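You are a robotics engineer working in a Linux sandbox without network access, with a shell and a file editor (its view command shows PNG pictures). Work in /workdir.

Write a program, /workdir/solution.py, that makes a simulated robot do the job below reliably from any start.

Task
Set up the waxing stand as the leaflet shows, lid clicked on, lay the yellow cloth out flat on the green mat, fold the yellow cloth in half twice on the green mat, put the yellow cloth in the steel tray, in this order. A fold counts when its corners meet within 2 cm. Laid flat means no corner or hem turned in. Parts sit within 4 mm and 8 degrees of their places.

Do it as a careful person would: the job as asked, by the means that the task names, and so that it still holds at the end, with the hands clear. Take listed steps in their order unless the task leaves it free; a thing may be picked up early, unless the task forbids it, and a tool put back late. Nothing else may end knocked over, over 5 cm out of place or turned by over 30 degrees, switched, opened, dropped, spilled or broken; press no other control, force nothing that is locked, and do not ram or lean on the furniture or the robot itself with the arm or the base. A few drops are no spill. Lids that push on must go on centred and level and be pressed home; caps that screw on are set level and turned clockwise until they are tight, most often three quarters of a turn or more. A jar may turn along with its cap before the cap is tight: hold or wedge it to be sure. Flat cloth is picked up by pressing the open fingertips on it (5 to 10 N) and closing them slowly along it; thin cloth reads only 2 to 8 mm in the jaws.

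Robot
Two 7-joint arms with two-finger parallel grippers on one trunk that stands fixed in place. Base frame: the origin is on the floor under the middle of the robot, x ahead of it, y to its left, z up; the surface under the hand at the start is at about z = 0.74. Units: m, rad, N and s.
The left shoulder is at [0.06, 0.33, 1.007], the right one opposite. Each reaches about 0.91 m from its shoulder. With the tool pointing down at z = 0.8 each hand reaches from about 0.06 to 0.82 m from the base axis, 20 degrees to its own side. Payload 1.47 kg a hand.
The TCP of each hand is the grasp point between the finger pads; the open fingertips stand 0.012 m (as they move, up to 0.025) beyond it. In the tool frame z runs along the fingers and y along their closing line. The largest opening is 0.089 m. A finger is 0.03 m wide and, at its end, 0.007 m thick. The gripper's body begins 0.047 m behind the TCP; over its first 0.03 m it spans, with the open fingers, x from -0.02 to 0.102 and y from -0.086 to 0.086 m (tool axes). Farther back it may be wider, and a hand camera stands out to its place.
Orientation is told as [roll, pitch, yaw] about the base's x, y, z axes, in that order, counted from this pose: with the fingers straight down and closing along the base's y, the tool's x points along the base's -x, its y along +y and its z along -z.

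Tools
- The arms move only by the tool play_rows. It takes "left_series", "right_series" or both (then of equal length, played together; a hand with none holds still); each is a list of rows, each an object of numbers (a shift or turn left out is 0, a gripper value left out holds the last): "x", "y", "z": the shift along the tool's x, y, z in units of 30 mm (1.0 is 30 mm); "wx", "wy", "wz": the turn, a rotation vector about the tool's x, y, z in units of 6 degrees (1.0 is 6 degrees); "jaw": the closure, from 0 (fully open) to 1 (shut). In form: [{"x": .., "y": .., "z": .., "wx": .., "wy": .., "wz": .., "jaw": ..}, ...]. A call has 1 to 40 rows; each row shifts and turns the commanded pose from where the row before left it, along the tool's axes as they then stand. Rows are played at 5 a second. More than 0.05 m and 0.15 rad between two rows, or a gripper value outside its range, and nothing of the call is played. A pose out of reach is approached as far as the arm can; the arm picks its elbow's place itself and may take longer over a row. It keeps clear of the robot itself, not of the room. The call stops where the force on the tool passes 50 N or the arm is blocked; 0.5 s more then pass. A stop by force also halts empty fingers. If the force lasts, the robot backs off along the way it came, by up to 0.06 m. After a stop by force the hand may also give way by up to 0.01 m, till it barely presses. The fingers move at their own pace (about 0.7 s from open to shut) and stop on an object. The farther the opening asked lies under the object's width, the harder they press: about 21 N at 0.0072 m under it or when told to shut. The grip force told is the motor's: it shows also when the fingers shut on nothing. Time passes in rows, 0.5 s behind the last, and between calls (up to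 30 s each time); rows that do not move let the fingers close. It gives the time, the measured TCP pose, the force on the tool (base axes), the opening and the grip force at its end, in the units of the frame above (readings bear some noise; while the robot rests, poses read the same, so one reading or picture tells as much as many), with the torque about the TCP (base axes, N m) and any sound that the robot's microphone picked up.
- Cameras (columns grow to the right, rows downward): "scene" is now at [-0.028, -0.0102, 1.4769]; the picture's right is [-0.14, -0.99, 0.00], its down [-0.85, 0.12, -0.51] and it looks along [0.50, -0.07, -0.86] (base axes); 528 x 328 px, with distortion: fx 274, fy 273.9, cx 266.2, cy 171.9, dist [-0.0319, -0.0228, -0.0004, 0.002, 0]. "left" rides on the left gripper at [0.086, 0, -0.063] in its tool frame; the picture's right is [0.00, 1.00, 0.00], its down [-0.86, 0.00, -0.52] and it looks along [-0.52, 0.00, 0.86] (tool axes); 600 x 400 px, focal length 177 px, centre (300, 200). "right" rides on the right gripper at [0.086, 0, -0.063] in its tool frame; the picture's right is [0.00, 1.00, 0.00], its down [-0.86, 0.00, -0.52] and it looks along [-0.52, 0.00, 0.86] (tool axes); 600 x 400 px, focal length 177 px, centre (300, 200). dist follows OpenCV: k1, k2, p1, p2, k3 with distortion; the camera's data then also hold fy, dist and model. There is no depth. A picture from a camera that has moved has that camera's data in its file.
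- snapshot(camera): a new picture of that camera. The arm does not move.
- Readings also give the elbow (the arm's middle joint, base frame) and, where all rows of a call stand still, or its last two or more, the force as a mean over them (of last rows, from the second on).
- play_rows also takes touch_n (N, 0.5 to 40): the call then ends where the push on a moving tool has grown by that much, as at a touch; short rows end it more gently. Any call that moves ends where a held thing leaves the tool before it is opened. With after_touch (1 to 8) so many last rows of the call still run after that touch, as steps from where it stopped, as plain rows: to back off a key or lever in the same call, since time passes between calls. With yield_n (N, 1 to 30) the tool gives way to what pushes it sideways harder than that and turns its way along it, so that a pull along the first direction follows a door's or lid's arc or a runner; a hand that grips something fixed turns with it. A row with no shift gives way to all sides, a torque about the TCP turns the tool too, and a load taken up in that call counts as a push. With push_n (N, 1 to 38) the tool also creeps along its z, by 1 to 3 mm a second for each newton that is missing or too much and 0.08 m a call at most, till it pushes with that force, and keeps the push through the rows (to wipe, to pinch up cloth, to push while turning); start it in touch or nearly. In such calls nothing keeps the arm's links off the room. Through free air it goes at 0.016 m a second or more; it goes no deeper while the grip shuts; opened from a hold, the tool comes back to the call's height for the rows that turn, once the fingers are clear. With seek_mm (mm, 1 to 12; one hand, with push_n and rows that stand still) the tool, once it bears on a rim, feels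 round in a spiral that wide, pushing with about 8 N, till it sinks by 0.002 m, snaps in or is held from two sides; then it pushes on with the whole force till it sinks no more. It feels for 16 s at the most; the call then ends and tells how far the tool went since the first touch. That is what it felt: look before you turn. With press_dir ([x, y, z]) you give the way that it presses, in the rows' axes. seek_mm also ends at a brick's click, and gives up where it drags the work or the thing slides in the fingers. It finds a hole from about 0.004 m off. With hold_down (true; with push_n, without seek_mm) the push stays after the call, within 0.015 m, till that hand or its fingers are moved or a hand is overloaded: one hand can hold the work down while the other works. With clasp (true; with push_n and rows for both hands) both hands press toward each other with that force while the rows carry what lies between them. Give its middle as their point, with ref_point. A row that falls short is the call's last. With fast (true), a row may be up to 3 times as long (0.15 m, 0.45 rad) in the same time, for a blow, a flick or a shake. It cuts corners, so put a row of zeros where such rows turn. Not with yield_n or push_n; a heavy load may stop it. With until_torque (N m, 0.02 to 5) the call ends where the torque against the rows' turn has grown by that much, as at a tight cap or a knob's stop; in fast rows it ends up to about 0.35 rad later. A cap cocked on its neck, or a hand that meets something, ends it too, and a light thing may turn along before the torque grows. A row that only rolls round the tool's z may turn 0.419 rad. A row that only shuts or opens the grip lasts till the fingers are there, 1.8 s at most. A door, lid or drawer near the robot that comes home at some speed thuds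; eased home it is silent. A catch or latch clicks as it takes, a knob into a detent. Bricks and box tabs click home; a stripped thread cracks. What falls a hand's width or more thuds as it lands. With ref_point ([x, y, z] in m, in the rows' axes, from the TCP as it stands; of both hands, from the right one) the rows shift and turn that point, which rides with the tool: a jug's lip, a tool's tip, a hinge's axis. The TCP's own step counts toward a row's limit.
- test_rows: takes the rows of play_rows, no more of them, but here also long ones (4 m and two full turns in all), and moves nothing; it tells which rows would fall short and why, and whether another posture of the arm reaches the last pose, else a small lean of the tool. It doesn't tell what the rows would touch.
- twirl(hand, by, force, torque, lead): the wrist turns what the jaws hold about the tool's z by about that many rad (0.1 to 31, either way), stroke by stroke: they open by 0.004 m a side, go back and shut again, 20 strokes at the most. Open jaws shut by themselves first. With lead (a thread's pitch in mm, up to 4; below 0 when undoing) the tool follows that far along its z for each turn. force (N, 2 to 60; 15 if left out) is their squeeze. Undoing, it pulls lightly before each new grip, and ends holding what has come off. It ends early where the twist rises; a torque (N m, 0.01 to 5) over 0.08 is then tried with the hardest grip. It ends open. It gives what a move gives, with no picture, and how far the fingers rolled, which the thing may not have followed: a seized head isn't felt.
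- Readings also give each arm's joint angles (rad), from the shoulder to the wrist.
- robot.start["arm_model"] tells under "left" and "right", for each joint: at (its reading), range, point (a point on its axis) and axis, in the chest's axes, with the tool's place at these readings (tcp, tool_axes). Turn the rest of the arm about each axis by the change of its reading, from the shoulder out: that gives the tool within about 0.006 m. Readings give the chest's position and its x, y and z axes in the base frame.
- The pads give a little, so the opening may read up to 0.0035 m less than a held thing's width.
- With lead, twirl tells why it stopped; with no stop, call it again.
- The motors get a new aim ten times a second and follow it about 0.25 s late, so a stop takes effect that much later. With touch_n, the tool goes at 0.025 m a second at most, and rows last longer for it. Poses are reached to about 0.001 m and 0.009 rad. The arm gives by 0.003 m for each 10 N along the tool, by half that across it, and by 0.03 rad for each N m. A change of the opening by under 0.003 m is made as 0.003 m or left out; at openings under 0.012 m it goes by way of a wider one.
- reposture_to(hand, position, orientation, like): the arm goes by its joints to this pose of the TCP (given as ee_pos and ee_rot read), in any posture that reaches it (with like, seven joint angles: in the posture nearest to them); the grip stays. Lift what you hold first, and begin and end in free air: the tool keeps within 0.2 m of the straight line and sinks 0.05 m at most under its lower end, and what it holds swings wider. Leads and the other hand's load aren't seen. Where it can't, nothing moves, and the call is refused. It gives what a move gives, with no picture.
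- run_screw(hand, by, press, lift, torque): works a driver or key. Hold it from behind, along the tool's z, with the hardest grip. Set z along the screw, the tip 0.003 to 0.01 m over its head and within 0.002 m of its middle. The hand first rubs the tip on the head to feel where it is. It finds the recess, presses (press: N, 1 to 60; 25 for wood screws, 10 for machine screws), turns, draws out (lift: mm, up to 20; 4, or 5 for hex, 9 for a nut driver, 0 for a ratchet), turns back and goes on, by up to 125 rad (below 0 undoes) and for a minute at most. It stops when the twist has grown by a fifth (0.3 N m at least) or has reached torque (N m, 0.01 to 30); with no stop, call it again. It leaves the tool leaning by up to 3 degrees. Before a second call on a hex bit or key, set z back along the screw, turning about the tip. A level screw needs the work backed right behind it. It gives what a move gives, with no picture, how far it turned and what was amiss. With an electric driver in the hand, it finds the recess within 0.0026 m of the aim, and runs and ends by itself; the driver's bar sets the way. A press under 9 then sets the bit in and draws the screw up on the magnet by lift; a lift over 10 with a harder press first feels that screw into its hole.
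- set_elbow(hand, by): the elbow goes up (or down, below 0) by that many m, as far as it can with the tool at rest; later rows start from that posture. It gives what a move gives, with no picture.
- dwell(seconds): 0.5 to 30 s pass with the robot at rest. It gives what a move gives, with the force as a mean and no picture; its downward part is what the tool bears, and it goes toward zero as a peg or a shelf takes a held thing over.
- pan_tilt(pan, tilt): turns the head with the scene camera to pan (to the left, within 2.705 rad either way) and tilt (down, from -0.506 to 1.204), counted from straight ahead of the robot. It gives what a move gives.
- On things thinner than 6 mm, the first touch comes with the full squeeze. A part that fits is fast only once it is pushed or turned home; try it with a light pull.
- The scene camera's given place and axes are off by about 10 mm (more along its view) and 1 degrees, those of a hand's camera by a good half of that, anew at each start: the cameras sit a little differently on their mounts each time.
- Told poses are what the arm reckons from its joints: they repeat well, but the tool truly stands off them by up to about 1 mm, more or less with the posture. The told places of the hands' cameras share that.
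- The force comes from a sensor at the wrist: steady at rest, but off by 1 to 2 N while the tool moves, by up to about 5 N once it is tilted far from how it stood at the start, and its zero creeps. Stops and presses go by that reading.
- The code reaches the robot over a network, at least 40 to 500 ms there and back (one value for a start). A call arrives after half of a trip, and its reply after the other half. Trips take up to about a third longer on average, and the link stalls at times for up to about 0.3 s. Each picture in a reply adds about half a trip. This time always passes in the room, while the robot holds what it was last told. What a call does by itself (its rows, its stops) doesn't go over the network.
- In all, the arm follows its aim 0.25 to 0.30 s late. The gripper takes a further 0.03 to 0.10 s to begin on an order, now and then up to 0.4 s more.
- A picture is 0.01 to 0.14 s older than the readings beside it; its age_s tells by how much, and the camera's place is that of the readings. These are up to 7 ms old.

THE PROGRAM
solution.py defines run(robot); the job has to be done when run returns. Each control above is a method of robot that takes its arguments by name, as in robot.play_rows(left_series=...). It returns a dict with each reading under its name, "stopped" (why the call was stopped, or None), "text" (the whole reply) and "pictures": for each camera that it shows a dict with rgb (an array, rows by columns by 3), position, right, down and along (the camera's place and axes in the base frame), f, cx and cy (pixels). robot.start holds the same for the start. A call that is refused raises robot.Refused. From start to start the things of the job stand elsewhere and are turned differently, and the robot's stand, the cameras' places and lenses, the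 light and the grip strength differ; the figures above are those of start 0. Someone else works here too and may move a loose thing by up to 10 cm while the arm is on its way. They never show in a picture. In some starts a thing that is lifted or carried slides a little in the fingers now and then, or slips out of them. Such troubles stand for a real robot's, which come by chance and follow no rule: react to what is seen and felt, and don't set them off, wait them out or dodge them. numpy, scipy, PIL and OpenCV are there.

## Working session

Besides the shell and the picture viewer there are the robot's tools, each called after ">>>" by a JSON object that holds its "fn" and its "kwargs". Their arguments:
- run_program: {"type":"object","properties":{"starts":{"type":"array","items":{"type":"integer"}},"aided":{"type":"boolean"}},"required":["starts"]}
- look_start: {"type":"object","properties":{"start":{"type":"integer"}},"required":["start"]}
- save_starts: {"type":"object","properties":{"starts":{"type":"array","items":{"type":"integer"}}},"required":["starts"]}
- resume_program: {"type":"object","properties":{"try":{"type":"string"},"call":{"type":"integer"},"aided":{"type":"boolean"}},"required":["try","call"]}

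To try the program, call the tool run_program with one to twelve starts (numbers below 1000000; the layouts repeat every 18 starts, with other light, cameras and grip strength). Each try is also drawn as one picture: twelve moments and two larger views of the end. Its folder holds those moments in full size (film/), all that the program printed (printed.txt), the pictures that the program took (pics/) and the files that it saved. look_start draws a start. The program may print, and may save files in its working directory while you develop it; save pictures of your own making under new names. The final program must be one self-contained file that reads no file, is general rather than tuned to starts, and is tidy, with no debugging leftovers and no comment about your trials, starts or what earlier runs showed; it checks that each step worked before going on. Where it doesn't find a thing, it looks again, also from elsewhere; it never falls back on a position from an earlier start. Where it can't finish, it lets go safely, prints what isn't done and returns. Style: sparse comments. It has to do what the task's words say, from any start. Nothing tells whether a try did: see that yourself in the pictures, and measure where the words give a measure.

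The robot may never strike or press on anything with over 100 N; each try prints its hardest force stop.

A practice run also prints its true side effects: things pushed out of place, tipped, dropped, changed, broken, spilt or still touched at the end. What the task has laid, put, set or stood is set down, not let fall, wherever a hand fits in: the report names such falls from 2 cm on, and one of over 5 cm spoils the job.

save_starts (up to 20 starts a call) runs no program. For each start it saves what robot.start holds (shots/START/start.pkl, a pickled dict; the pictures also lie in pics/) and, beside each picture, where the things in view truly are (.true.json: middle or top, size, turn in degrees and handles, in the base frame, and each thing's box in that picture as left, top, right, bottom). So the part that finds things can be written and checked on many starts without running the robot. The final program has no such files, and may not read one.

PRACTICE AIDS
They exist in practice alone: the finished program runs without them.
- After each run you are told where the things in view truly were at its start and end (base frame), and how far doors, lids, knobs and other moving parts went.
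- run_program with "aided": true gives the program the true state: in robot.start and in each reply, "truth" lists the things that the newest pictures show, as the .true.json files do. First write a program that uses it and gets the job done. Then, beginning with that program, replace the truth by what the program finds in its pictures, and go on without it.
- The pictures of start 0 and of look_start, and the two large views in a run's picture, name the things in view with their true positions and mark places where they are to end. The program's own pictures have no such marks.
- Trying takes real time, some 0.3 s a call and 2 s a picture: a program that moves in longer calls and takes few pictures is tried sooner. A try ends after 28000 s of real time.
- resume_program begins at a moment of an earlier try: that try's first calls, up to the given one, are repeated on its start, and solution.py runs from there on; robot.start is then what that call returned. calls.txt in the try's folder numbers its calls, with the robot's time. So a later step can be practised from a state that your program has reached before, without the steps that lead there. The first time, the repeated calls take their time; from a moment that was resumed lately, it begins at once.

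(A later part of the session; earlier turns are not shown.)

```bash
cd /workdir; cat dev/cloth.py
```

```text
CLOTH = 0.316
LYING = MAT_TOP + 0.002
SHUT = fingertip(0)
CORNERS = np.array([[1, -1], [1, 1], [-1, 1], [-1, -1]])


class Slipped(Trouble):
    pass


def across(v):
    return np.array([-v[1], v[0]])


def hands_apart(poses, width=0.003):
    return clearance(poses['left'], width, hand_points(poses['right'], width))


class Silhouette:
    """The largest yellow patch around a point, as seen from above."""

    def __init__(self, views, centre, half, z=LYING, cell=0.001, least=0.35):
        plan = self.plan = Plan(centre - half, centre + half, cell)
        total = weights = 0
        for view in views:
            laid = plan.of(view, view.tone('yellow'), z)
            weight = np.isfinite(laid) / np.linalg.norm(level(plan.xy, z) - view.position, axis=-1) ** 8
            total, weights = total + weight * np.nan_to_num(laid), weights + weight
        image = cv2.GaussianBlur((total / np.maximum(weights, 1e-9)).astype(np.float32), (0, 0), 1)
        labels, count = ndimage.label(ndimage.binary_opening(image > least, iterations=2))
        self.mask = ndimage.binary_fill_holes(labels == 1 + np.argmax(np.bincount(labels.ravel(), minlength=2)[1:]))
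        self.share = self.mask.sum() * (cell / CLOTH) ** 2
        if self:
            self.mask |= ndimage.binary_dilation(self.mask, iterations=4, mask=image > least)
            edge = max(cv2.findContours(self.mask.astype(np.uint8), cv2.RETR_EXTERNAL, cv2.CHAIN_APPROX_NONE)[0], key=len)
            self.points, self.edge = plan.xy[self.mask], plan.xy[edge[:, 0, 1], edge[:, 0, 0]]
            self.centre = self.points.mean(0)
            self.whole = not (ndimage.binary_dilation(self.mask, iterations=2) & (weights == 0)).any()

    def __bool__(self):
        return bool(self.share > 0.03)

    def thickest(self):
        depth = ndimage.distance_transform_edt(self.mask)
        return self.plan.xy[np.unravel_index(depth.argmax(), depth.shape)]

    def tip(self, way, within=0.05):
        """The point that lies farthest that way, and the direction from it into the cloth."""
        reach = self.edge @ unit(way)
        tip = self.edge[reach > reach.max() - 0.0015]
        tip = tip[np.linalg.norm(tip - tip[len(tip) // 2], axis=1) < 0.02].mean(0)
        return tip, unit(self.points[np.linalg.norm(self.points - tip, axis=1) < within].mean(0) - tip)

    def crossing(self, point, way):
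        """Where the outline is met from the point, going that way."""
        beside = self.edge[np.abs((self.edge - point) @ across(way)) < 0.02]
        reach = (beside - point) @ way
        return point + way * np.median(reach[reach > reach.max() - 0.03])

    def line(self, a, b, begin, end):
        """A straight fit to the outline beside that part of the way from a to b, as a point and a direction."""
        way = unit(b - a)
        along, off = (self.edge - a) @ way, (self.edge - a) @ across(way)
        use = (along > begin) & (along < end) & (np.abs(off) < 0.035)
        if use.sum() < 10:
            return a, way
        slope, offset = np.polyfit(along[use], off[use], 1)
        return a + offset * across(way), unit(way + slope * across(way))

    def corners(self, yaw=0.0, begin=0.02, end=0.08):
        """The four tips, anticlockwise from the far right, and where the hems beside them would meet."""
        tips = np.array([self.tip(turned(way, yaw))[0] for way in CORNERS])
        meets = []
        for i, tip in enumerate(tips):
            (p, u), (q, v) = (self.line(tip, tips[(i + k) % 4], begin, end) for k in (1, -1))
            meet = p + u * ((q - p) @ across(v)) / np.copysign(max(abs(u @ across(v)), 0.3), u @ across(v))
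            meets.append(meet if np.linalg.norm(meet - tip) < 0.04 else tip)
        return tips, np.array(meets)


class Pinch:
    """The pads land on two points; the second stays where it is, unless they are to meet half way."""

    def __init__(self, outer, inner, yaw=None, centred=False, lean=0.0):
        self.way, self.width = unit(inner - outer), np.linalg.norm(inner - outer)
        self.middle, self.yaw, self.lean = (outer + inner) / 2, yaw, lean
        self.shift = 0 if centred else self.width / 2

    @staticmethod
    def inside(point, inward, begin, end, yaw=None, centred=False, lean=0.0):
        return Pinch(point + begin * inward, point + end * inward, yaw, centred, lean)


class Cloth:
    """Handles the cloth with both hands."""

    def __init__(self, site):
        self.site, self.body = site, site.body
        self.tray = None
        self.centre = site.mat[:2] + [np.interp(site.mat[0], (0.42, 0.58), (0.015, -0.015)), -0.008]

    def spot(self, ahead, aside, z):
        return at(self.centre + [ahead, aside], z)

    def aside(self, hand):
        side = SIDE[hand]
        y = side * max(0.42, side * self.centre[1] + 0.42)
        self.site.travel(hand, Pose([0.36, y, 1.05], side * 1.6), floor=0.92)

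    def look_at(self, hand, point, height=0.2, yaw=None, half=0.2, **options):
        view = self.site.look_from(hand, at(point, MAT_TOP + height), yaw, jaw=1)
        return Silhouette([view], np.asarray(point[:2]), half, **options)

    def survey(self):
        """Both hands look at their halves of the mat."""
        mat = self.site.mat
        self.bring({h: Pose(at(mat[:2] + [0.05 - 0.1 * mat[0], side * 0.16], 0.945), side * np.pi / 2, (0, -side * 0.18))
                    for h, side in SIDE.items()}, jaw=1)
        seen = Silhouette([self.site.look(h) for h in HANDS], mat[:2], 0.25)
        log('survey', round(seen.share, 3), seen.whole); cloth_truth(); show(seen, *np.concatenate(seen.corners()))
        return seen

    def bring(self, poses, jaw=None, floor=0.81):
        """Takes empty hands to their poses; together if the way is clear."""
        site, body = self.site, self.body
        if len(poses) == 2:
            routes = {h: [drawn_in(h, p.raised(max(p.p[2], floor))) for p in (body.aim[h], goal)] + [goal] for h, goal in poses.items()}
            tracks, cloud = body.steps(routes, 0.05), site.cloud()
            if all(hands_apart(dict(zip(tracks, pair)), 0.06) > 0.015 and
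                   all(site.room(p, 0.06, cloud) > 0.008 and stretch(h, p) > 0.135 for h, p in zip(tracks, pair))
                   for pair in zip(*tracks.values())) and body.follow(routes, jaw=jaw, rest=2):
                return [site.tuck(h) for h in poses]
        for hand in sorted(poses, key=lambda h: -site.room(poses[h], OPENING, site.other_hand(h))):
            if not site.travel(hand, poses[hand], floor, jaw.get(hand) if isinstance(jaw, dict) else jaw):
                site.travel(hand, poses[hand], floor + 0.05)

    @staticmethod
    def touching(hand, point, yaw, width, z, least=0.0):
        """The pose that has the fingertips' lowest edge at the point, leaning across the jaws if the reach needs it."""
        way = heading(yaw) * np.sign(np.cos(yaw - azimuth(hand, point)))
        for lean in np.arange(least, 0.7, 0.02):
            pose = Pose(at(point, z), yaw, lean * way)
            low = fingertip(width) * pose.R[:, 2] - 0.015 * at(way * np.cos(lean) * min(0.7, 8 * lean), np.sin(lean))
            pose = pose.shifted(-low)
            if stretch(hand, pose.shifted(0.04 * UP)) < ARM_SPAN:
                break
        return pose

    def pinch_pose(self, hand, pinch, z, cloud):
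        options = []
        for turn in (-np.pi / 2, np.pi / 2):
            yaw = own_yaw(hand, pinch.middle, bearing(pinch.way) + turn)
            pose = self.touching(hand, pinch.middle, yaw, pinch.width, z, pinch.lean)
            wish = self.body.aim[hand].yaw if pinch.yaw is None else pinch.yaw
            cost = strain(hand, pose) + abs(yaw - wish) * (0.2 if pinch.yaw is None else 2)
            options.append((cost + 500 * max(0, 0.01 - self.site.room(pose, pinch.width, cloud)), turn, pose))
        return min(options)[2]

    def press(self, poses, jaws, push):
        """Sets the fingertips down on the cloth."""
        body = self.body
        self.bring({h: p.shifted(0.04 * UP) for h, p in poses.items()}, jaws)
        body.follow({h: [p] for h, p in poses.items()}, step=0.02, rest=1)
        self.bear(jaws, push)

    def bear(self, jaws, push):
        for _ in range(3):
            self.slide({h: np.zeros(2) for h in jaws}, {h: [jaw] * 5 for h, jaw in jaws.items()}, push)
            if all(self.body.force(h)[2] > push / 2 for h in jaws):
                break

    def slide(self, shifts, jaws, push, tilts=None):
        """Moves the hands along the table and their jaws through the given closures, pressing all the while."""
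        body, series = self.body, {}
        for hand, shift in shifts.items():
            tilt, count = tilts[hand] if tilts else 0.0, len(jaws[hand])
            step = (body.aim[hand].R.T @ at(shift, 0) + [0, SHUT * tilt, 0]) / count / 0.03
            step = dict(zip('xyz', map(float, step)), wx=float(np.degrees(tilt) / 6 / count))
            series[hand + '_series'] = [dict(step, jaw=float(j)) for j in jaws[hand]] + [{'jaw': float(jaws[hand][-1])}] * 2
        way = {'press_dir': [float(v) for v in -body.aim[hand].R[2]]} if len(shifts) == 1 else {}
        body.call('play_rows', **series, push_n=push, **way)
        body.aim.update({h: body.pose(h) for h in shifts})

    def imbalance(self, hand):
        """Where the load lies between the pads, from -1 to 1 along the tool's y."""
        body, R = self.body, self.body.aim[hand].R
        force, torque = body.force(hand) @ R, np.array(body.state[hand + '_torque']) @ R
        return float(np.clip((torque[0] + SHUT * force[1]) / min(force[2], -1) / (body.width(hand) / 2 + 0.0035), -1, 1))

    def level_pads(self, jaws, push):
        """Rocks the hands till both pads bear: one that only hovers doesn't take the cloth along."""
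        for gain in (0.03, 0.025, 0.02, 0.02, 0.015):
            off = {h: self.imbalance(h) for h in jaws}
            log('  imbalance', np.array(list(off.values())).round(2), [self.body.force(h)[2] for h in jaws])
            if max(map(abs, off.values())) < 0.25:
                break
            self.slide({h: np.zeros(2) for h in jaws}, {h: [j] * 2 for h, j in jaws.items()}, push,
                       {h: -gain * o * abs(o) ** 0.5 for h, o in off.items()})

    def rise(self, hands, by=0.04, **options):
        self.body.follow({h: [drawn_in(h, self.body.aim[h].shifted(by * UP))] for h in hands}, step=0.02, **options)

    def pinch(self, pinches, push=7, top=LYING):
        """Pinches up the cloth and lifts it a little; tells whether each of the hands has it."""
        poses, cloud = {}, self.site.cloud()
        for hand, pinch in pinches.items():
            other = [self.site.other_hand(hand)] * (len(pinches) == 1) + [hand_points(p, pinch.width) for p in poses.values()]
            poses[hand] = self.pinch_pose(hand, pinch, top + 0.004, np.concatenate([cloud] + other))
        if len(poses) == 2 and hands_apart(poses, pinch.width) < 0.008:
            log('too close')
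            return False
        jaws = {h: jaw_for(p.width) for h, p in pinches.items()}
        self.press(poses, jaws, push)
        self.level_pads(jaws, push)
        self.slide({h: p.shift * p.way for h, p in pinches.items()}, {h: np.linspace(j, 1, 9)[1:] for h, j in jaws.items()}, push)
        log('pinched', [(self.body.aim[h].p, self.body.aim[h].lean.round(2), self.body.width(h)) for h in pinches])
        for _ in range(2):
            self.rise(pinches, 0.012, jaw=1, rest=2)
            if all(self.body.width(h) < 0.004 for h in pinches):
                break
        log('lifted', [self.body.width(h) for h in pinches]); cloth_truth()
        return self.holding(*pinches)

    def holding(self, *hands):
        return all(self.body.width(h) > 0.001 for h in hands)

    def carry(self, routes, step=0.03, **options):
        body = self.body
        for leg in zip(*routes.values()):
            for _ in range(3):
                arrived = body.follow({h: [p] for h, p in zip(routes, leg)}, step=step, **options)
                if not self.holding(*routes):
                    raise Slipped('the cloth slipped out of the fingers')
                if arrived or 'touch_n' in options:
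                    break

    @staticmethod
    def held(hand, point, yaw):
        return reaching(hand, point, yaw, most=1.2)

    def let_go(self, *hands):
        self.body.grip(hands, [jaw_for(0.03)] * 2)
        self.rise(hands, 0.06)

    def find(self):
        """Looks for the cloth with the head; gives a point on it."""
        site = self.site
        for pan, tilt in ((-0.35, 0.95), (0, 1.0), (-0.7, 0.9), (0.4, 0.9)):
            self.body.call('pan_tilt', pan=pan, tilt=tilt)
            seen = Silhouette([site.look('scene')], site.mat[:2] + [0, -0.1], 0.55, TABLE + 0.025, 0.004, 0.5)
            if seen.share > 0.06:
                return seen.thickest()
        raise Trouble('the yellow cloth is not to be seen')

    def view_heap(self):
        """Finds the cloth, and at first the tray that it lies in."""
        site, point = self.site, self.find()
        for attempt in range(4):
            view = site.look_from('right', at(point, 1.08 + 0.03 * attempt), jaw=1, behind=0.06)
            for place in TRAY.search([view], point - 0.12, point + 0.12) if self.tray is None else []:
                self.tray = place
            seen = Silhouette([view], point, 0.27, TABLE + 0.015, least=0.45)
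            if seen and seen.whole and self.tray is not None:
                break
            point = seen.centre if seen else self.find()
        if not seen:
            raise Trouble('the yellow cloth is not to be seen')
        return seen

    def over_rim(self, point):
        """How far the point lies outside the tray's rim, and the way along the rim there."""
        local = turned(point - self.tray[:2], -self.tray[2])
        return np.abs(local).max() - 0.109, heading(self.tray[2] + np.pi / 2 * (abs(local[0]) > abs(local[1])))

    def take_heap(self):
        """Takes the cloth with the right hand by the tip that sticks out most."""
        for attempt in range(5):
            seen = self.view_heap()
            middle = self.tray[:2] if self.over_rim(seen.centre)[0] < 0 else seen.centre
            tip, inward = seen.tip(max(seen.edge - middle, key=np.linalg.norm), 0.06)
            place = tip + (0.038 + 0.012 * attempt) * inward
            outside, along = self.over_rim(place)
            log('heap', self.tray, true('steel tray')[0]['centre'], tip, inward, place, outside, seen.whole); show(seen, tip, place)
            if self.pinch({'right': Pinch.inside(place, along if abs(outside) < 0.04 else across(inward), -0.022, 0.022, -np.pi, True)},
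                          top=TABLE + 0.03):
                return
            self.let_go('right')
        raise Trouble('the cloth could not be picked up')

    def shake(self, hands, way, times=3):
        here = {h: self.body.aim[h] for h in hands}
        self.body.follow({h: [p.shifted(k * np.array(way)) for k in (1, 0) * times] for h, p in here.items()},
                         step=0.15, rest=4, fast=True)

    def trail(self, end, low):
        """Lets the cloth hang from the right hand and draws it out over the mat, to the right."""
        here, ahead = self.body.aim['right'], np.interp(self.centre[0], (0.4, 0.65), (0.04, -0.08))
        start, end = self.spot(ahead, 0.13, 1.19), self.spot(ahead, end, low)
        way = [at((here.p + start) / 2 if here.p[1] > self.centre[1] - 0.2 else here.p, start[2]), start]
        way += list(np.linspace(start - 0.06 * UP, end, 4))
        yaws = np.interp(range(len(way)), (0, 1), (here.yaw, -np.pi))
        self.carry({'right': [self.held('right', p, yaw) for p, yaw in zip(way, yaws)]}, step=0.04)
        log('trailed'); cloth_truth()
        return end[:2]

    def take_tip(self, hand, way, near, yaw):
        for attempt in range(3):
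            seen = self.look_at(hand, near, 0.2, yaw)
            if not seen:
                return False
            near, inward = seen.tip(way, 0.06)
            log('tip', near, inward); show(seen, near)
            place = near + (0.042 + 0.008 * attempt) * inward
            if self.pinch({hand: Pinch.inside(place, across(inward), -0.02, 0.02, yaw, centred=True)}):
                return True
            self.let_go(hand)
        return False

    def pair(self, ahead, z, gap, yaw):
        return {h: [self.held(h, self.spot(ahead, side * gap / 2, z), side * yaw)] for h, side in SIDE.items()}

    def hang(self, ahead, depth, apart, yaw):
        """Lifts the cloth till it hangs between the hands; gives their height and distance."""
        body, top = self.body, MAT_TOP + SHUT + depth + 0.015
        here = {h: body.aim[h] for h in HANDS}
        gap = np.clip(np.linalg.norm(here['left'].p - here['right'].p), min(0.2, apart), apart)
        there = self.pair(ahead, top, gap, yaw)
        for turn in (0.5, 1, 0):
            half = {h: self.held(h, (here[h].p + there[h][0].p) / 2 + 0.03 * UP, here[h].toward(there[h][0], turn).yaw) for h in HANDS}
            room = min(hands_apart(dict(zip(HANDS, pair))) for pair in zip(*body.steps({h: [half[h]] + there[h] for h in HANDS}, 0.05).values()))
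            if room > 0.012:
                break
        else:
            raise Slipped('the hands are in the way of each other')
        self.carry({h: [half[h]] + there[h] for h in HANDS})
        if gap < apart - 0.003:
            self.carry(self.pair(ahead, top, apart, yaw), step=0.006, touch_n=4)
            gap = np.linalg.norm(body.aim['left'].p - body.aim['right'].p) - (0.008 if body.state['stopped'] else 0)
        log('hanging', round(gap, 3), 'room', round(room, 3)); cloth_truth(); self.site.look('scene')
        return top, gap

    def lay(self, begin, end, depth, apart, yaw, low=0.785):
        begin, end = np.clip([begin, end], 0.23 - self.centre[0], [0.8, 0.9] - self.centre[0])
        top, gap = self.hang(begin, depth, apart, yaw)
        for share in (0, 0.5, 1):
            self.carry(self.pair(begin + share * (end - begin), top - 0.025 + share * (low - top + 0.025), gap, yaw))
        log('laid'); cloth_truth()
        return gap

    def open_up(self):
        """From any state to lying roughly open, with two corners free at the far side."""
        self.aside('left')
        self.take_heap()
        hand = self.trail(-0.35, 0.84)
        if not self.take_tip('left', [0, 1], hand + [0, 0.3], 4.7):
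            return False
        self.lay(-0.19, 0.12, 0.27, 0.35, np.pi)
        self.let_go('left')
        if not self.take_tip('left', [-1, 0], self.spot(-0.06, 0, 0), np.pi):
            return False
        self.lay(0.19, -0.18, 0.31, 0.25, np.pi)
        self.let_go(*HANDS)
        return True

    def spread(self, seen):
        """Lifts the cloth by its far corners, lays it down again and smooths out the pinches."""
        outer, inner, yaw = 0.014, 0.052, 0.75 * np.pi
        if not self.pinch({h: Pinch.inside(*seen.tip([1, side]), outer, inner, side * yaw) for h, side in SIDE.items()}):
            self.let_go(*HANDS)
            return False
        end = CLOTH / 2 - inner / np.sqrt(2)
        gap = self.lay(-0.19, end - 0.025, CLOTH, 2 * end, yaw, low=0.8)
        self.carry(self.pair(end - 0.012, 0.79, gap, yaw))
        self.carry(self.pair(end - 0.024, 0.772, gap, yaw), step=0.006)
        self.bear({h: 1 for h in HANDS}, 4); cloth_truth('down')
        jaws = np.linspace(jaw_for(0.012), jaw_for(inner - outer), 8)
        self.slide({h: unit([1, side]) * (inner - outer) / 2 for h, side in SIDE.items()}, {h: jaws for h in HANDS}, 4)
        cloth_truth('opened')
        self.slide({h: np.array([0.024, side * 0.003]) for h, side in SIDE.items()}, {h: jaws[[-1] * 6] for h in HANDS}, 4)
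        self.rise(HANDS)
        return True

    def square_up(self, seen):
        """Draws the corners to those of a true square, each pair of opposite ones together."""
        tips, meets = seen.corners()
        model, middle = CORNERS * CLOTH / 2, meets.mean(0)
        yaw = np.angle(np.sum(((meets - middle) @ [1, 1j]) * np.conj(model @ [1, 1j])))
        shifts = self.centre + np.clip(middle - self.centre, -0.015, 0.015) + turned(model, np.clip(yaw, -0.05, 0.05)) - meets
        log('shifts', (shifts * 1000).round().tolist(), 'blunt', (np.linalg.norm(meets - tips, axis=1) * 1000).round())
        pairs = sorted(({'left': 1, 'right': 3}, {'left': 2, 'right': 0}), key=lambda p: np.linalg.norm(meets[p['left']] - meets[p['right']]))
        moved = False
        for pair in pairs:
            if max(np.linalg.norm(shifts[i]) for i in pair.values()) > 0.006:
                points = {h: meets[i] + 0.045 * unit(middle - meets[i]) for h, i in pair.items()}
                self.press({h: self.touching(h, p, azimuth(h, p) + SIDE[h] * (0.6 if np.linalg.norm(p - SHOULDER[h][:2]) < 0.66 else 3.14), 0, LYING + 0.004) for h, p in points.items()},
                           {h: 1 for h in HANDS}, 4)
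                steps = int(max(np.linalg.norm(shifts[i]) for i in pair.values()) / 0.006) + 2
                self.slide({h: shifts[i] for h, i in pair.items()}, {h: [1] * steps for h in HANDS}, 4)
                self.rise(HANDS)
                moved = True
        return moved

    def fold_once(self, seen):
        tips, meets = seen.corners()
        middles = {'left': (meets[1] + meets[2]) / 2, 'right': (meets[0] + meets[3]) / 2}
        left = unit(middles['left'] - middles['right'])
        pinches = {h: Pinch.inside(middles[h] - side * 0.014 * left, -across(left), -0.022, 0.022, side * 1.57, True) for h, side in SIDE.items()}
        if not self.pinch(pinches, push=6):
            self.let_go(*HANDS)
            return False
        gap = np.linalg.norm(self.body.aim['left'].p - self.body.aim['right'].p)
        top, end = MAT_TOP + SHUT + CLOTH / 2 + 0.012, np.interp(self.centre[0], (0.42, 0.55), (0.12, 0.02))
        self.carry({h: [self.body.aim[h].raised(top)] for h in HANDS}, step=0.02)
        self.carry(self.pair(end - 0.19, top, gap, 1.57), step=0.02, rest=3); cloth_truth('hang')
        self.carry(self.pair(end - 0.16, top - 0.035, gap, 1.57), step=0.02)
        self.carry(self.pair(end, 0.774, gap, 1.57), step=0.02)
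        self.body.grip(HANDS, [jaw_for(0.02)])
        self.body.follow({h: [self.body.aim[h].shifted([0.04, 0, z]) for z in (0, 0.05)] for h in HANDS}, step=0.012)
        return True

    def shift(self, poses, *shifts, **options):
        self.carry({h: [p.shifted(d) for d in shifts] for h, p in poses.items()}, **options)

    def fold_again(self, seen, drag=0.02, lean=0.3, inset=0.008):
        body, (near, far) = self.body, ('right', 'left')
        meets = seen.corners(begin=0.015, end=0.07)[1]
        hem, fold = (meets[2] + meets[3]) / 2, (meets[0] + meets[1]) / 2
        ahead = unit(fold - hem)
        hem, fold = seen.crossing(hem, -ahead), seen.crossing(fold, ahead)
        log('fold 2', hem, fold, meets.round(4).tolist())
        if drag:
            pose = self.touching(near, hem + 0.024 * ahead, own_yaw(near, hem, bearing(ahead)), 0.044, LYING + 0.005)
            self.press({near: pose}, {near: jaw_for(0.044)}, 5)
            self.level_pads({near: jaw_for(0.044)}, 5)
            self.slide({near: drag * ahead}, {near: [jaw_for(0.044)] * 5}, 5)
            self.rise([near]); self.site.look(near); cloth_truth('dragged')
        pinches = {near: Pinch.inside(hem + inset * ahead, across(ahead), -0.022, 0.022, 0, True, lean),
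                   far: Pinch.inside(fold - 0.013 * ahead, across(ahead), -0.022, 0.022, SIDE[far] * np.pi, True)}
        if not self.pinch(pinches):
            self.let_go(*HANDS)
            return False
        poses = {h: body.aim[h] for h in HANDS}
        base, left = body.aim[far].p[2], at(across(ahead), 0)
        top, end = MAT_TOP + SHUT + CLOTH / 2 + 0.012 - base, -0.1
        self.shift(poses, top * UP, step=0.02)
        self.shift(poses, top * UP + (end + 0.19) * left, step=0.02, rest=3); cloth_truth('hang'); refresh(); refresh(near); refresh(far)
        self.shift(poses, (top - 0.035) * UP + (end + 0.16) * left, (0.776 - base) * UP + end * left, step=0.02); cloth_truth('down')
        body.grip(HANDS, [jaw_for(0.022)])
        body.follow({h: [body.aim[h].shifted(-0.04 * left + z * UP) for z in (0, 0.05)] for h in HANDS}, step=0.012)
        return True
```

```bash
cd /workdir; cat dev/site.py dev/log.py dev/run_x.py dev/run_spread.py dev/run_stand.py; cat lg.sh sv.sh
```

```text
MAT = Shape(rectangle(MAT_SIDE, MAT_SIDE), MAT_TOP, 'green', 0.15, cell=0.007, yaws=(-0.8, 0.8))
PLATE = Shape(rectangle(0.25, 0.1), 0.748, 'bright', 0.3, cell=0.004)
LEAFLET = Shape(rectangle(0.03, 0.42), 0.745, 'bright', 0.4, cell=0.005, sides=(1, 2, 3), yaws=(-0.7, 0.7))
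TRAY = Shape(rectangle(0.218, 0.218), 0.765, 'pale', 0.11, cell=0.003, yaws=(-np.pi / 4, np.pi / 4))
TRAY.cues = [('pale', (-0.5, 1, -0.5))]
CAMERA = np.array([0.086, 0, -0.063])
PARK = {h: Pose([0.34, 0.42 * s, 1.06], 2.6 * s) for h, s in SIDE.items()}


def prism(outline, place, low, high):
    points = along_outline(outline, 0.008)[0]
    heights = np.linspace(low, high, int((high - low) / 0.012) + 2)
    return placed(np.concatenate([level(points, z) for z in heights]), place)


def strain(hand, pose):
    """What a pose costs the arm; infinite out of reach."""
    span = stretch(hand, pose)
    if not 0.135 < span < ARM_SPAN or wrist_room(hand, pose.p, pose.yaw) < 0.12:
        return np.inf
    return 40 * max(0, 0.19 - span) + 20 * max(0, span - 0.6) + 2.5 * np.linalg.norm(pose.lean)


def own_yaw(hand, p, yaw):
    """The same yaw, counted as the hand's last joint can take it."""
    middle = azimuth(hand, p) + SIDE[hand] * np.pi
    return middle + wrap(yaw - middle)


def drawn_in(hand, pose):
    while stretch(hand, pose) > ARM_SPAN:
        pose = pose.shifted(at(-0.005 * heading(azimuth(hand, pose.p)), 0))
    return pose


class Site:
    """What is known of the table, and moves that keep clear of it."""

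    def __init__(self, body):
        self.body = body
        self.mounts = {}
        self.obstacles = {}
        self.mat = self.leaflet = None

    def cloud(self, but=()):
        return np.concatenate([[[0, 0, 0]]] + [c for name, c in self.obstacles.items() if name not in but])

    def room(self, pose, width, cloud):
        corners = np.concatenate([box_corners(box) for box in hand_boxes(width)[[1, 2, 4, 5, 6, 7, 8]]])
        near = cloud[np.linalg.norm(cloud - pose.p + 0.1 * pose.R[:, 2], axis=1) < 0.25]
        above = np.min(corners @ pose.R[2]) + pose.p[2] - TABLE
        return min(above, clearance(pose, width, near)) if len(near) else above

    def other_hand(self, hand):
        other = HANDS[hand == 'left']
        pose = self.body.aim[other]
        wrist = pose.p - 0.27 * pose.R[:, 2]
        arm = np.linspace(wrist, self.body.state[other + '_elbow'], 8)[:, None] + 0.06 * np.r_[np.eye(3), -np.eye(3)]
        return np.r_[hand_points(pose, self.body.width(other)), arm.reshape(-1, 3)]

    def route(self, hand, goal, floor, width, but=()):
        """The lowest clear way up, across and down."""
        here, cloud = self.body.aim[hand], np.r_[self.cloud(but), self.other_hand(hand)]
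        options = []
        for rise in np.arange(0, 0.2, 0.03):
            a, b = (drawn_in(hand, p.raised(max(p.p[2], floor + rise))) for p in (here, goal))
            for share in (0.5, 0.0, 1.0):
                middle = a.toward(b, share)
                middle = drawn_in(hand, Pose((a.p + b.p) / 2, middle.yaw, middle.lean))
                poses = [p.toward(q, t) for p, q in ((a, middle), (middle, b)) for t in np.linspace(0, 1, 7)]
                room = min(self.room(p, width, cloud) for p in poses)
                sound = all(stretch(hand, p) > 0.135 and wrist_room(hand, p.p, p.yaw) > 0 for p in poses)
                options.append((min(room, 0.02) - (not sound), -len(options), [a, middle, b, goal]))
                if options[-1][0] >= 0.02:
                    return options[-1][2]
        return max(options)[2]

    def tuck(self, hand):
        elbow = np.array(self.body.state[hand + '_elbow'])[:2] - SHOULDER[hand][:2]
        if SIDE[hand] * (elbow @ heading(azimuth(hand, self.body.aim[hand].p) + np.pi / 2)) > 0.07:
            self.body.call('set_elbow', hand=hand, by=0.2)

    def travel(self, hand, goal, floor=0.86, jaw=None, but=(), **options):
        body = self.body
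        width = body.width(hand) if jaw is None else max(body.width(hand), OPENING * (1 - jaw))
        self.tuck(hand)
        arrived = body.go(hand, *self.route(hand, goal, floor, width, but), jaw=jaw, rest=2, **options)
        self.tuck(hand)
        return arrived

    def park(self, *hands):
        for hand in hands:
            self.travel(hand, PARK[hand], floor=0.95)

    def look(self, camera):
        view = View(self.body.call('snapshot', camera=camera)['pictures'][camera], self.mounts.get(camera, np.zeros(6)))
        if camera in HANDS:
            pose = self.body.pose(camera)
            for box in [*hand_boxes(self.body.width(camera))[:6], np.array([(-0.03, -0.056, -0.056), (0.032, 0.056, -0.045)])]:
                view.hide(box_corners(box) @ pose.R.T + pose.p)
        return view

    def viewpoint(self, hand, point, yaw=None, lean=None, behind=0.0):
        """A pose that brings the hand's camera to the point or as near to it as may be."""
        cloud, way = np.r_[self.cloud(), self.other_hand(hand)], heading(azimuth(hand, point))
        wish = self.body.aim[hand].yaw if yaw is None else own_yaw(hand, point, yaw)
        options = []
        for turn in np.arange(-3, 3.1, 0.25):
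            for tilt in [0 * way, 0.2 * way, 0.4 * way] if lean is None else [lean]:
                for back in (0, 0.02, 0.05, 0.1, 0.15, 0.2, 0.3, -0.05, -0.1):
                    pose = Pose(point, wish + turn, tilt)
                    pose = pose.shifted(at(-back * way, 0) - pose.R @ (CAMERA - [behind, 0, 0]))
                    cost = strain(hand, pose) + 25 * abs(back) + abs(turn) * (0.3 if yaw is None else 4)
                    options.append((cost, len(options), pose))
        for cost, _, pose in sorted(options):
            if np.isfinite(cost) and self.room(pose, OPENING, cloud) > 0.02:
                return pose
        raise Trouble('found no place to look from')

    def look_from(self, hand, point, yaw=None, lean=None, jaw=None, behind=0.0):
        self.travel(hand, self.viewpoint(hand, point, yaw, lean, behind), jaw=jaw)
        return self.look(hand)

    def find_mat(self):
        self.body.follow({h: [self.body.aim[h].raised(max(1.03, self.body.aim[h].p[2]))] for h in HANDS}, jaw=1)
        self.park(*HANDS)
        for head in (None, (0, 1.0), (0.4, 0.9), (-0.4, 0.9), (0, 0.7)):
            if head:
                self.body.call('pan_tilt', pan=head[0], tilt=head[1])
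            view = self.look('scene')
            for place in MAT.search([view], (0.25, -0.5), (0.85, 0.5)):
                self.mat, share = MAT.fit([view], place)
                if share > 0.4:
                    return
        raise Trouble('the green mat is not to be seen')

    def calibrate(self, camera, views):
        """Finds how a camera really sits, from the mat's edges in its pictures."""
        x = np.r_[np.zeros(6), self.mat]
        doubt = np.r_[[0.02] * 3, [0.01] * 3, [0.02, 0.02, 0.05] if camera in HANDS else [1e-5] * 3]

        def misfit(y, seen):
            for view in views:
                view.set_mount(y[:6])
            return np.r_[MAT.misfit(views, seen, y[6:]), (y - np.r_[np.zeros(6), self.mat]) / doubt]

        for reach in (25, 8, 3, 2):
            seen = [MAT.sightings(view, x[6:], reach, all_sides=True) for view in views]
            x = least_squares(misfit, x, loss='cauchy', f_scale=reach / 6, x_scale=doubt, args=(seen,)).x
            off = misfit(x, seen)[:-9]
        if np.sum(np.abs(off) < 1) < 100 * len(views):
            return False
        self.mounts[camera], self.mat = x[:6], x[6:]
        return True

    def study_mat(self, hand):
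        side, views = SIDE[hand], []
        for attempt in range(2):
            for ahead, aside, height, yaw, lean in ((0.05, 0.2, 0.28, 3.1, 0), (0.05, -0.05, 0.2, 3.1, 0),
                                                    (-0.1, -0.1, 0.25, 1.6, 0), (0.0, -0.05, 0.25, 1.6, 0.4),
                                                    (-0.1, 0.1, 0.3, 0.3, 0)):
                point = at(self.mat[:2] + [ahead, side * aside], TABLE + height + 0.03 * attempt)
                views.append(self.look_from(hand, point, side * yaw, np.array([0, -side * lean]), jaw=1))
            if self.calibrate(hand, views):
                return views
        raise Trouble(f'the {hand} camera does not show the mat clearly')

    def note_leaflet(self, views):
        for place in LEAFLET.search(views, self.mat[:2] + [0.1, -0.3], self.mat[:2] + [0.45, 0.7]):
            across, up = np.meshgrid(np.linspace(-0.22, 0.22, 23), np.linspace(0, 1, 18))
            sheet = np.stack([0.193 * up - 0.018, across, TABLE + 0.268 * up], -1).reshape(-1, 3)
            self.leaflet, self.obstacles['leaflet'] = place, placed(sheet, place)

    def behind_leaflet(self, xy):
        if self.leaflet is None:
            return np.zeros(xy.shape[:-1], bool)
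        ahead, aside = np.moveaxis(turned(xy - self.leaflet[:2], -self.leaflet[2]), -1, 0)
        return (ahead > -0.02) & (np.abs(aside) < 0.21 + 0.2 * ahead)


LOG = open('log.txt', 'w')
np.set_printoptions(precision=4, suppress=True, linewidth=200)
BODY = []
def log(*a):
    print('%6.1f' % BODY[0].state['clock'], '#%d' % COUNT[0], *a, file=LOG, flush=True)
COUNT = [0]
_init, _call = Body.__init__, Body.call
def init(s, robot):
    _init(s, robot); BODY.append(s)
def call(s, name, **k):
    COUNT[0] += 1
    o = _call(s, name, **k)
    extra = [l for l in o['text'].split('\n') if l and not any(l.startswith(w) for w in ('clock', 'left_', 'right_', 'chest', 'head', 'left joints', 'right joints', 'pictures', 'taken'))]
    extra = [e for e in extra if 'changed by as much' not in e and 'stops so far' not in e and not (name == 'set_elbow' and 'out of reach' in e)]
    if extra: log('   >>', name, [e[:200] for e in extra])
    return o
Body.__init__, Body.call = init, call
def true(name):
    return [t for t in BODY[0].state.get('truth', []) if name in t['name']]
def truth(stand, part, tag):
    b = BODY[0]
    if 'truth' not in b.state: return
    if tag != 'set': b.call('snapshot', camera='left')
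    key = {'pot': 'wax pot', 'billet': 'sample billet'}.get(part.name, part.name.split()[-1])
    T = true(key)
    if T:
        p = b.pose('left').p
        t = min(T, key=lambda t: np.linalg.norm(t['centre'] - p))
        s = stand.seat(part.seat)
        log('   TRUE', tag, part.name, 'rel tcp', ((t['centre'] - p) * 1000).round(1), 'rel seat', ((t['centre'][:2] - s[:2]) * 1000).round(1), 'z', t['foot_top_z'], 'tilt', t['tilt'], 'yaw', round(np.degrees(wrap(np.radians(t['yaw']) - s[2], np.pi))))
import pickle
def own():
    c = true('yellow cloth')
    return np.array(c[0]['own_corners']) if c else None
def cloth_truth(tag=''):
    c = true('yellow cloth')
    if c:
        o = own()
        log('   TRUE', tag, c[0]['own_corners'], 'open', c[0]['lies_open'], 'top', c[0]['top_z'], 'd01 12 23 30 02 13', [round(1000 * np.linalg.norm(o[i] - o[j])) for i, j in ((0, 1), (1, 2), (2, 3), (3, 0), (0, 2), (1, 3))])
SHOWN = [0]
def show(seen, *points):
    im = np.repeat(seen.mask[..., None].astype(np.uint8) * 120, 3, 2)
    def px(p): return tuple(int(v) for v in np.rint((np.asarray(p)[:2] - seen.plan.xy[0, 0]) / seen.plan.cell)[::-1])
    for p in points: cv2.circle(im, px(p), 4, (0, 255, 0), 1)
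    if own() is not None:
        for p in own(): cv2.circle(im, px(p), 3, (0, 0, 255), -1)
    SHOWN[0] += 1
    cv2.imwrite('sil_%02d.png' % SHOWN[0], im[::-1, ::-1])
def checkpoint(site, tag):
    pickle.dump({k: v for k, v in vars(site).items() if k != 'body'}, open('site.pkl', 'wb'))
    log('CHECKPOINT', tag)
def resume(robot, run):
    b = Body(robot); site = Site(b)
    vars(site).update(pickle.load(open(f'/workdir/runs/{run}/site.pkl', 'rb')))
    return b, site, Cloth(site)
def refresh(cam='scene'):
    BODY[0].call('snapshot', camera=cam)
def guarded(f):
    def run(robot):
        try: f(robot)
        except Exception:
            import traceback; log('CRASH', traceback.format_exc()[-700:])
    return run
@guarded
def run(robot):
    b,site,c=resume(robot,'038_start0')
    seen=c.survey()
    assert c.fold_again(seen)
    seen=c.survey()
def run(robot):
    b=Body(robot);site=Site(b)
    site.find_mat();log('mat',site.mat)
    views=site.study_mat('left');site.note_leaflet(views);site.park('left')
    site.study_mat('right');site.park('right');checkpoint(site,'calibrated');log(site.mat,site.leaflet)
    c=Cloth(site)
    refresh()
    variant=VARIANT(site)
    if not c.open_up(): log('FAILED');return
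    seen=c.survey();checkpoint(site,'rough')
    if not c.relay(seen,variant): log('FAILED relay');return
    seen=c.survey();checkpoint(site,'laid')
    for i in range(2):
        if seen.share<0.8: log('FAILED share');return
        if not c.square_up(seen): break
        seen=c.survey();checkpoint(site,'squared')
    if not c.fold_once(seen): log('FAILED fold');return
    seen=c.survey();checkpoint(site,'folded')
def VARIANT(site):
    tray=true('steel tray')
    known={0:(0.403,-0.431),1:(0.551,-0.322),2:(0.56,-0.314),3:(0.454,-0.261),4:(0.377,-0.396),5:(0.581,-0.278),6:(0.471,-0.431),7:(0.565,-0.333),8:(0.535,-0.368),9:(0.418,-0.461),10:(0.466,-0.368),11:(0.612,-0.422),12:(0.592,-0.426),13:(0.385,-0.585),14:(0.563,-0.409),16:(0.55,-0.413),17:(0.663,-0.405)}
    if not tray: return 3
    return min(known,key=lambda k:np.linalg.norm(np.array(known[k])-tray[0]['centre'][:2]))%4
def run(robot):
    b=Body(robot);site=Site(b)
    site.find_mat();log('mat',site.mat)
    views=site.study_mat('left');log('mat',site.mat,site.mounts)
    st=Stand(site);st.survey(views);log('mat',site.mat,site.mounts,'leaflet',site.leaflet,'plate',st.plate,st.loose)
    st.set_up()
    site.park('left');site.look('scene')
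#!/bin/bash
# lg.sh rundir [full]
if [ -n "$2" ]; then sed -E 's/d01 12 23 30 02 13//' $1/log.txt | cut -c1-250; else sed -E 's/TRUE +[a-z]* ?\[\[.*\]\]/T/; s/d01 12 23 30 02 13//' $1/log.txt | cut -c1-200; fi
#!/bin/bash
# sv.sh run n : the last n surveys of a run
cd /workdir; rm -f v/a.png; d=$(ls -d runs/$1* | head -1); n=${2:-1}; f=""
for i in $(seq $n -1 1); do f="$f $(ls $d/pics/*left.png | tail -$i | head -1) $(ls $d/pics/*right.png | tail -$i | head -1) $(ls $d/sil*.png | tail -$i | head -1)"; done; python3 mont.py v/a.png 3 ${SC:-0.8} $f
```

```bash
cd /workdir; cat dev/vision.py
```

```text
TABLE = 0.74
MAT_TOP = 0.743
MAT_SIDE = 0.39


def turned(points, yaw):
    points = np.asarray(points, float)
    R = rotvec([0, 0, yaw])
    return points @ R.T if points.shape[-1] == 3 else points @ R[:2, :2].T


def placed(points, place):
    """Points of a model that stands at place: x, y and yaw."""
    points = turned(points, place[2])
    points[..., :2] += place[:2]
    return points


def level(xy, z):
    xy = np.asarray(xy, float)
    return np.concatenate([xy, np.full(xy.shape[:-1] + (1,), z)], -1)


def rectangle(length, width):
    return np.array([[1, -1], [1, 1], [-1, 1], [-1, -1]]) * [length / 2, width / 2]


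def circle(radius, n=24):
    return radius * heading(np.arange(n) * 2 * np.pi / n).T


def along_outline(corners, spacing, margin=0.0):
    """Points on the sides of a polygon, and the way of the side at each."""
    points, ways = [], []
    for a, b in zip(corners, np.roll(corners, -1, 0)):
        length = np.linalg.norm(b - a)
        n = max(1, int((length - 2 * margin) / spacing))
        for s in margin + (np.arange(n) + 0.5) / n * (length - 2 * margin):
            points.append(a + s * unit(b - a))
            ways.append(unit(b - a))
    return np.array(points), np.array(ways)


def sample(image, px):
    return ndimage.map_coordinates(image, [px[..., 1], px[..., 0]], order=1, mode='nearest')


class View:
    """A picture with its camera; mount is the camera's turn and shift from where it is told to be."""

    def __init__(self, picture, mount=np.zeros(6)):
        self.rgb = np.asarray(picture['rgb'], np.float32)
        self.told = np.array(picture['position']), np.array([picture[k] for k in ('right', 'down', 'along')])
        self.focal = np.array([picture['f'], picture.get('fy', picture['f'])])
        self.centre = np.array([picture['cx'], picture['cy']]) - 0.5
        self.dist = np.array(picture.get('dist', np.zeros(5)), float)
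        self.clear = np.ones(self.rgb.shape[:2], np.uint8)
        self.set_mount(mount)

    def set_mount(self, mount):
        position, axes = self.told
        self.position, self.axes = position + mount[3:] @ axes, rotvec(mount[:3]) @ axes

    def distort(self, u):
        k1, k2, p1, p2, k3 = self.dist
        x, y = u[..., 0], u[..., 1]
        r = np.minimum(x * x + y * y, 2.0)
        scale = 1 + r * (k1 + r * (k2 + r * k3))
        return np.stack([x * scale + 2 * p1 * x * y + p2 * (r + 2 * x * x),
                         y * scale + 2 * p2 * x * y + p1 * (r + 2 * y * y)], -1)

    def project(self, points):
        c = (np.asarray(points) - self.position) @ self.axes.T
        return self.distort(c[..., :2] / np.maximum(c[..., 2:], 1e-3)) * self.focal + self.centre

    def rays(self, px):
        seen = (np.asarray(px, float) - self.centre) / self.focal
        u = seen.copy()
        for _ in range(8 if self.dist.any() else 0):
            u += seen - self.distort(u)
        return level(u, 1.0) @ self.axes

    def on_level(self, px, z):
        rays = self.rays(px)
        return self.position[:2] + rays[..., :2] * (z - self.position[2]) / np.minimum(rays[..., 2:], -1e-3)

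    def shows(self, px):
        rows, columns = self.clear.shape
        i = np.rint(np.clip(px, -1, 1e4)).astype(int)
        inside = (i[..., 0] > 0) & (i[..., 0] < columns - 1) & (i[..., 1] > 0) & (i[..., 1] < rows - 1)
        return inside & (self.clear[np.clip(i[..., 1], 0, rows - 1), np.clip(i[..., 0], 0, columns - 1)] > 0)

    def hide(self, points, margin=3):
        points = points[(points - self.position) @ self.axes[2] > 0.01]
        if len(points):
            hull = cv2.convexHull(np.rint(self.project(points)).astype(np.int32))
            cv2.fillConvexPoly(self.clear, hull, 0)
            cv2.polylines(self.clear, [hull], True, 0, 2 * margin)

    def edges(self, image, points, ways, reach, least=2.5):
        """Where the image falls most steeply across each piece of an outline that runs anticlockwise from above."""
        px = self.project(points)
        way = self.project(points + 0.001 * ways) - px
        normal = way[:, ::-1] * [-1, 1] / np.linalg.norm(way, axis=1, keepdims=True)
        offsets = np.arange(-reach - 1, reach + 1.1, 0.5)
        lines = px[:, None] + offsets[:, None] * normal[:, None]
        fall = -ndimage.gaussian_filter1d(sample(image, lines), 1.6, axis=1, order=1, mode='nearest') * 2
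        best = np.clip(fall.argmax(1), 1, len(offsets) - 2)
        a, b, c = (fall[np.arange(len(px)), best + k] for k in (-1, 0, 1))
        shift = offsets[best] + 0.25 * np.clip((a - c) / np.minimum(a - 2 * b + c, -1e-9), -2, 2)
        found = px + shift[:, None] * normal
        good = (b > least) & (np.abs(shift) < reach) & self.shows(found + 3 * normal) & self.shows(found - 3 * normal)
        return good, found, normal

    def tone(self, name, linear=False):
        """How much each pixel has of a colour. On the log scale shade matters little; the linear keeps edges true."""
        r, g, b = np.moveaxis(self.rgb if linear else np.log(self.rgb + 12), -1, 0)
        return {'bright': lambda: r,
                'dark': lambda: -g,
                'pale': lambda: b,
                'green': lambda: g - r,
                'warm': lambda: r - b,
                'blue': lambda: b - r,
                'red': lambda: r - g - np.abs(g - b),
                'yellow': lambda: np.minimum(r, g) - b,
                'orange': lambda: np.minimum(r - b, 2.5 * (g - b))}[name]()


class Plan:
    """A grid over a part of the table, on which pictures are laid out as seen from straight above."""

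    def __init__(self, low, high, cell):
        self.cell = cell
        self.xy = np.stack(np.meshgrid(*(np.arange(a, b, cell) for a, b in zip(low, high)), indexing='ij'), -1)

    def of(self, view, image, z):
        px = view.project(level(self.xy, z)).astype(np.float32)
        laid = cv2.remap(image, px[..., 0], px[..., 1], cv2.INTER_LINEAR)
        return np.where(view.shows(px), laid, np.nan)


class Shape:
    """The outline of a thing's top, and the colour in which it stands out."""

    def __init__(self, outline, z, tone, least, solid_from=None, cell=0.002, sides=range(4), yaws=None, rim=False):
        self.outline, self.z, self.tone, self.least, self.cell, self.sides = outline, z, tone, least, cell, sides
        self.edge = 'dark' if rim else tone
        self.cues = [(tone, (1, 0, -1))] + [('dark', (0.5, -1, 0.5))] * rim
        self.radius = np.linalg.norm(outline, axis=1).max()
        self.round = len(outline) > 4
        self.yaws = [0.0] if self.round else np.arange(*(yaws or (0, np.pi)), 2 * cell / self.radius)
        self.levels = [z] if solid_from is None else [solid_from, (solid_from + z) / 2, z]
        self.points, self.ways = along_outline(level(outline, z), min(0.005, self.radius / 20), 0 if self.round else 0.002)
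        self.outward = self.ways[:, 1::-1] * [1, -1]
        self.side = np.rint(np.arctan2(self.outward[:, 1], self.outward[:, 0]) / (np.pi / 2)).astype(int) % 4

    def lifted(self, rise):
        shape = copy.copy(self)
        shape.z, shape.points, shape.levels = self.z + rise, self.points + rise * UP, [z + rise for z in self.levels]
        return shape

    def near(self, views, place, within):
        """The outline's place if it is found close to the given one."""
        starts = self.search(views, place[:2] - within - self.cell, place[:2] + within + self.cell)
        for start, least in [(start, 0.55) for start in starts] + [(place, 0.8)]:
            found, share = self.fit(views, start)
            if share > least:
                return found
        return None

    def laid_out(self, views, plan, tone):
        laid = np.array([np.min([plan.of(v, v.tone(tone), z) for z in self.levels], 0) for v in views])
        seen = np.isfinite(laid).sum(0)
        nearest = ndimage.distance_transform_edt(seen == 0, return_distances=False, return_indices=True)
        image = np.nansum(laid, 0) / np.maximum(seen, 1)
        return cv2.GaussianBlur((image[tuple(nearest)] if seen.any() else image).astype(np.float32), (0, 0), 0.7)

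    def search(self, views, low, high, count=1, barred=None):
        """The best places of the outline, judged mainly by the contrast at its weakest side."""
        cell, half = self.cell, int(self.radius / self.cell) + 4
        plan = Plan(np.subtract(low, half * cell), np.add(high, half * cell), cell)
        cues = [(self.laid_out(views, plan, tone), weights) for tone, weights in self.cues]
        best, turn = np.full(plan.xy.shape[:2], -9.0), np.zeros(plan.xy.shape[:2])
        for yaw in self.yaws:
            scores = np.zeros((len(self.sides),) + best.shape)
            for score, side in zip(scores, self.sides):
                for image, weights in cues:
                    kernel = np.zeros((2 * half + 1,) * 2, np.float32)
                    for offset, weight in zip((-1.8, 0, 1.8), weights):
                        points = (self.points[:, :2] + offset * cell * self.outward)[self.side == side]
                        cells = np.rint(turned(points, yaw) / cell).astype(int) + half
                        np.add.at(kernel, tuple(cells.T), weight / len(points))
                    score += cv2.filter2D(image, -1, kernel)
            score = 0.8 * scores.min(0) + 0.2 * scores.mean(0)
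            turn[score > best] = yaw
            best = np.maximum(best, score)
        best[np.any((plan.xy < low) | (plan.xy > high), -1)] = -9
        if barred:
            best[barred(plan.xy)] = -9
        found = []
        while len(found) < count and best.max() > self.least:
            i = np.unravel_index(best.argmax(), best.shape)
            found.append(np.r_[plan.xy[i], turn[i]])
            self.last = best[i]
            best[np.linalg.norm(plan.xy - plan.xy[i], axis=-1) < 0.035] = -9
        return found

    def sightings(self, view, place, reach, all_sides=False):
        """Edge points for the sides that face away from the camera: only they are true outlines."""
        points = placed(self.points, place)
        good, found, normal = view.edges(view.tone(self.edge, linear=True), points, turned(self.ways, place[2]), reach)
        away = np.sum(turned(self.outward, place[2]) * (view.position - points)[:, :2], 1) < 0.004
        away = (away | all_sides) & view.shows(view.project(points))
        good &= away
        return self.points[good], found[good], normal[good], away.sum()

    @staticmethod
    def misfit(views, sightings, place):
        return np.concatenate([np.sum((v.project(placed(points, place)) - found) * normal, 1)
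                               for v, (points, found, normal, _) in zip(views, sightings)])

    def fit(self, views, place, reaches=(7, 3, 2)):
        """Refines a place on the edges in the pictures; gives it and the share of the outline that bears it out."""
        for reach in reaches:
            seen, start = [self.sightings(v, place, reach) for v in views], np.array(place, float)
            result = least_squares(lambda p: np.r_[self.misfit(views, seen, p), (p - start) * [50, 50, 2]], start,
                                   loss='cauchy', f_scale=reach / 4, x_scale=[0.002, 0.002, 0.03])
            place = result.x
        shown = max(sum(s[3] for s in seen), 0.25 * len(self.points))
        return place, np.sum(np.abs(result.fun[:-3]) < 1.5) / shown
```

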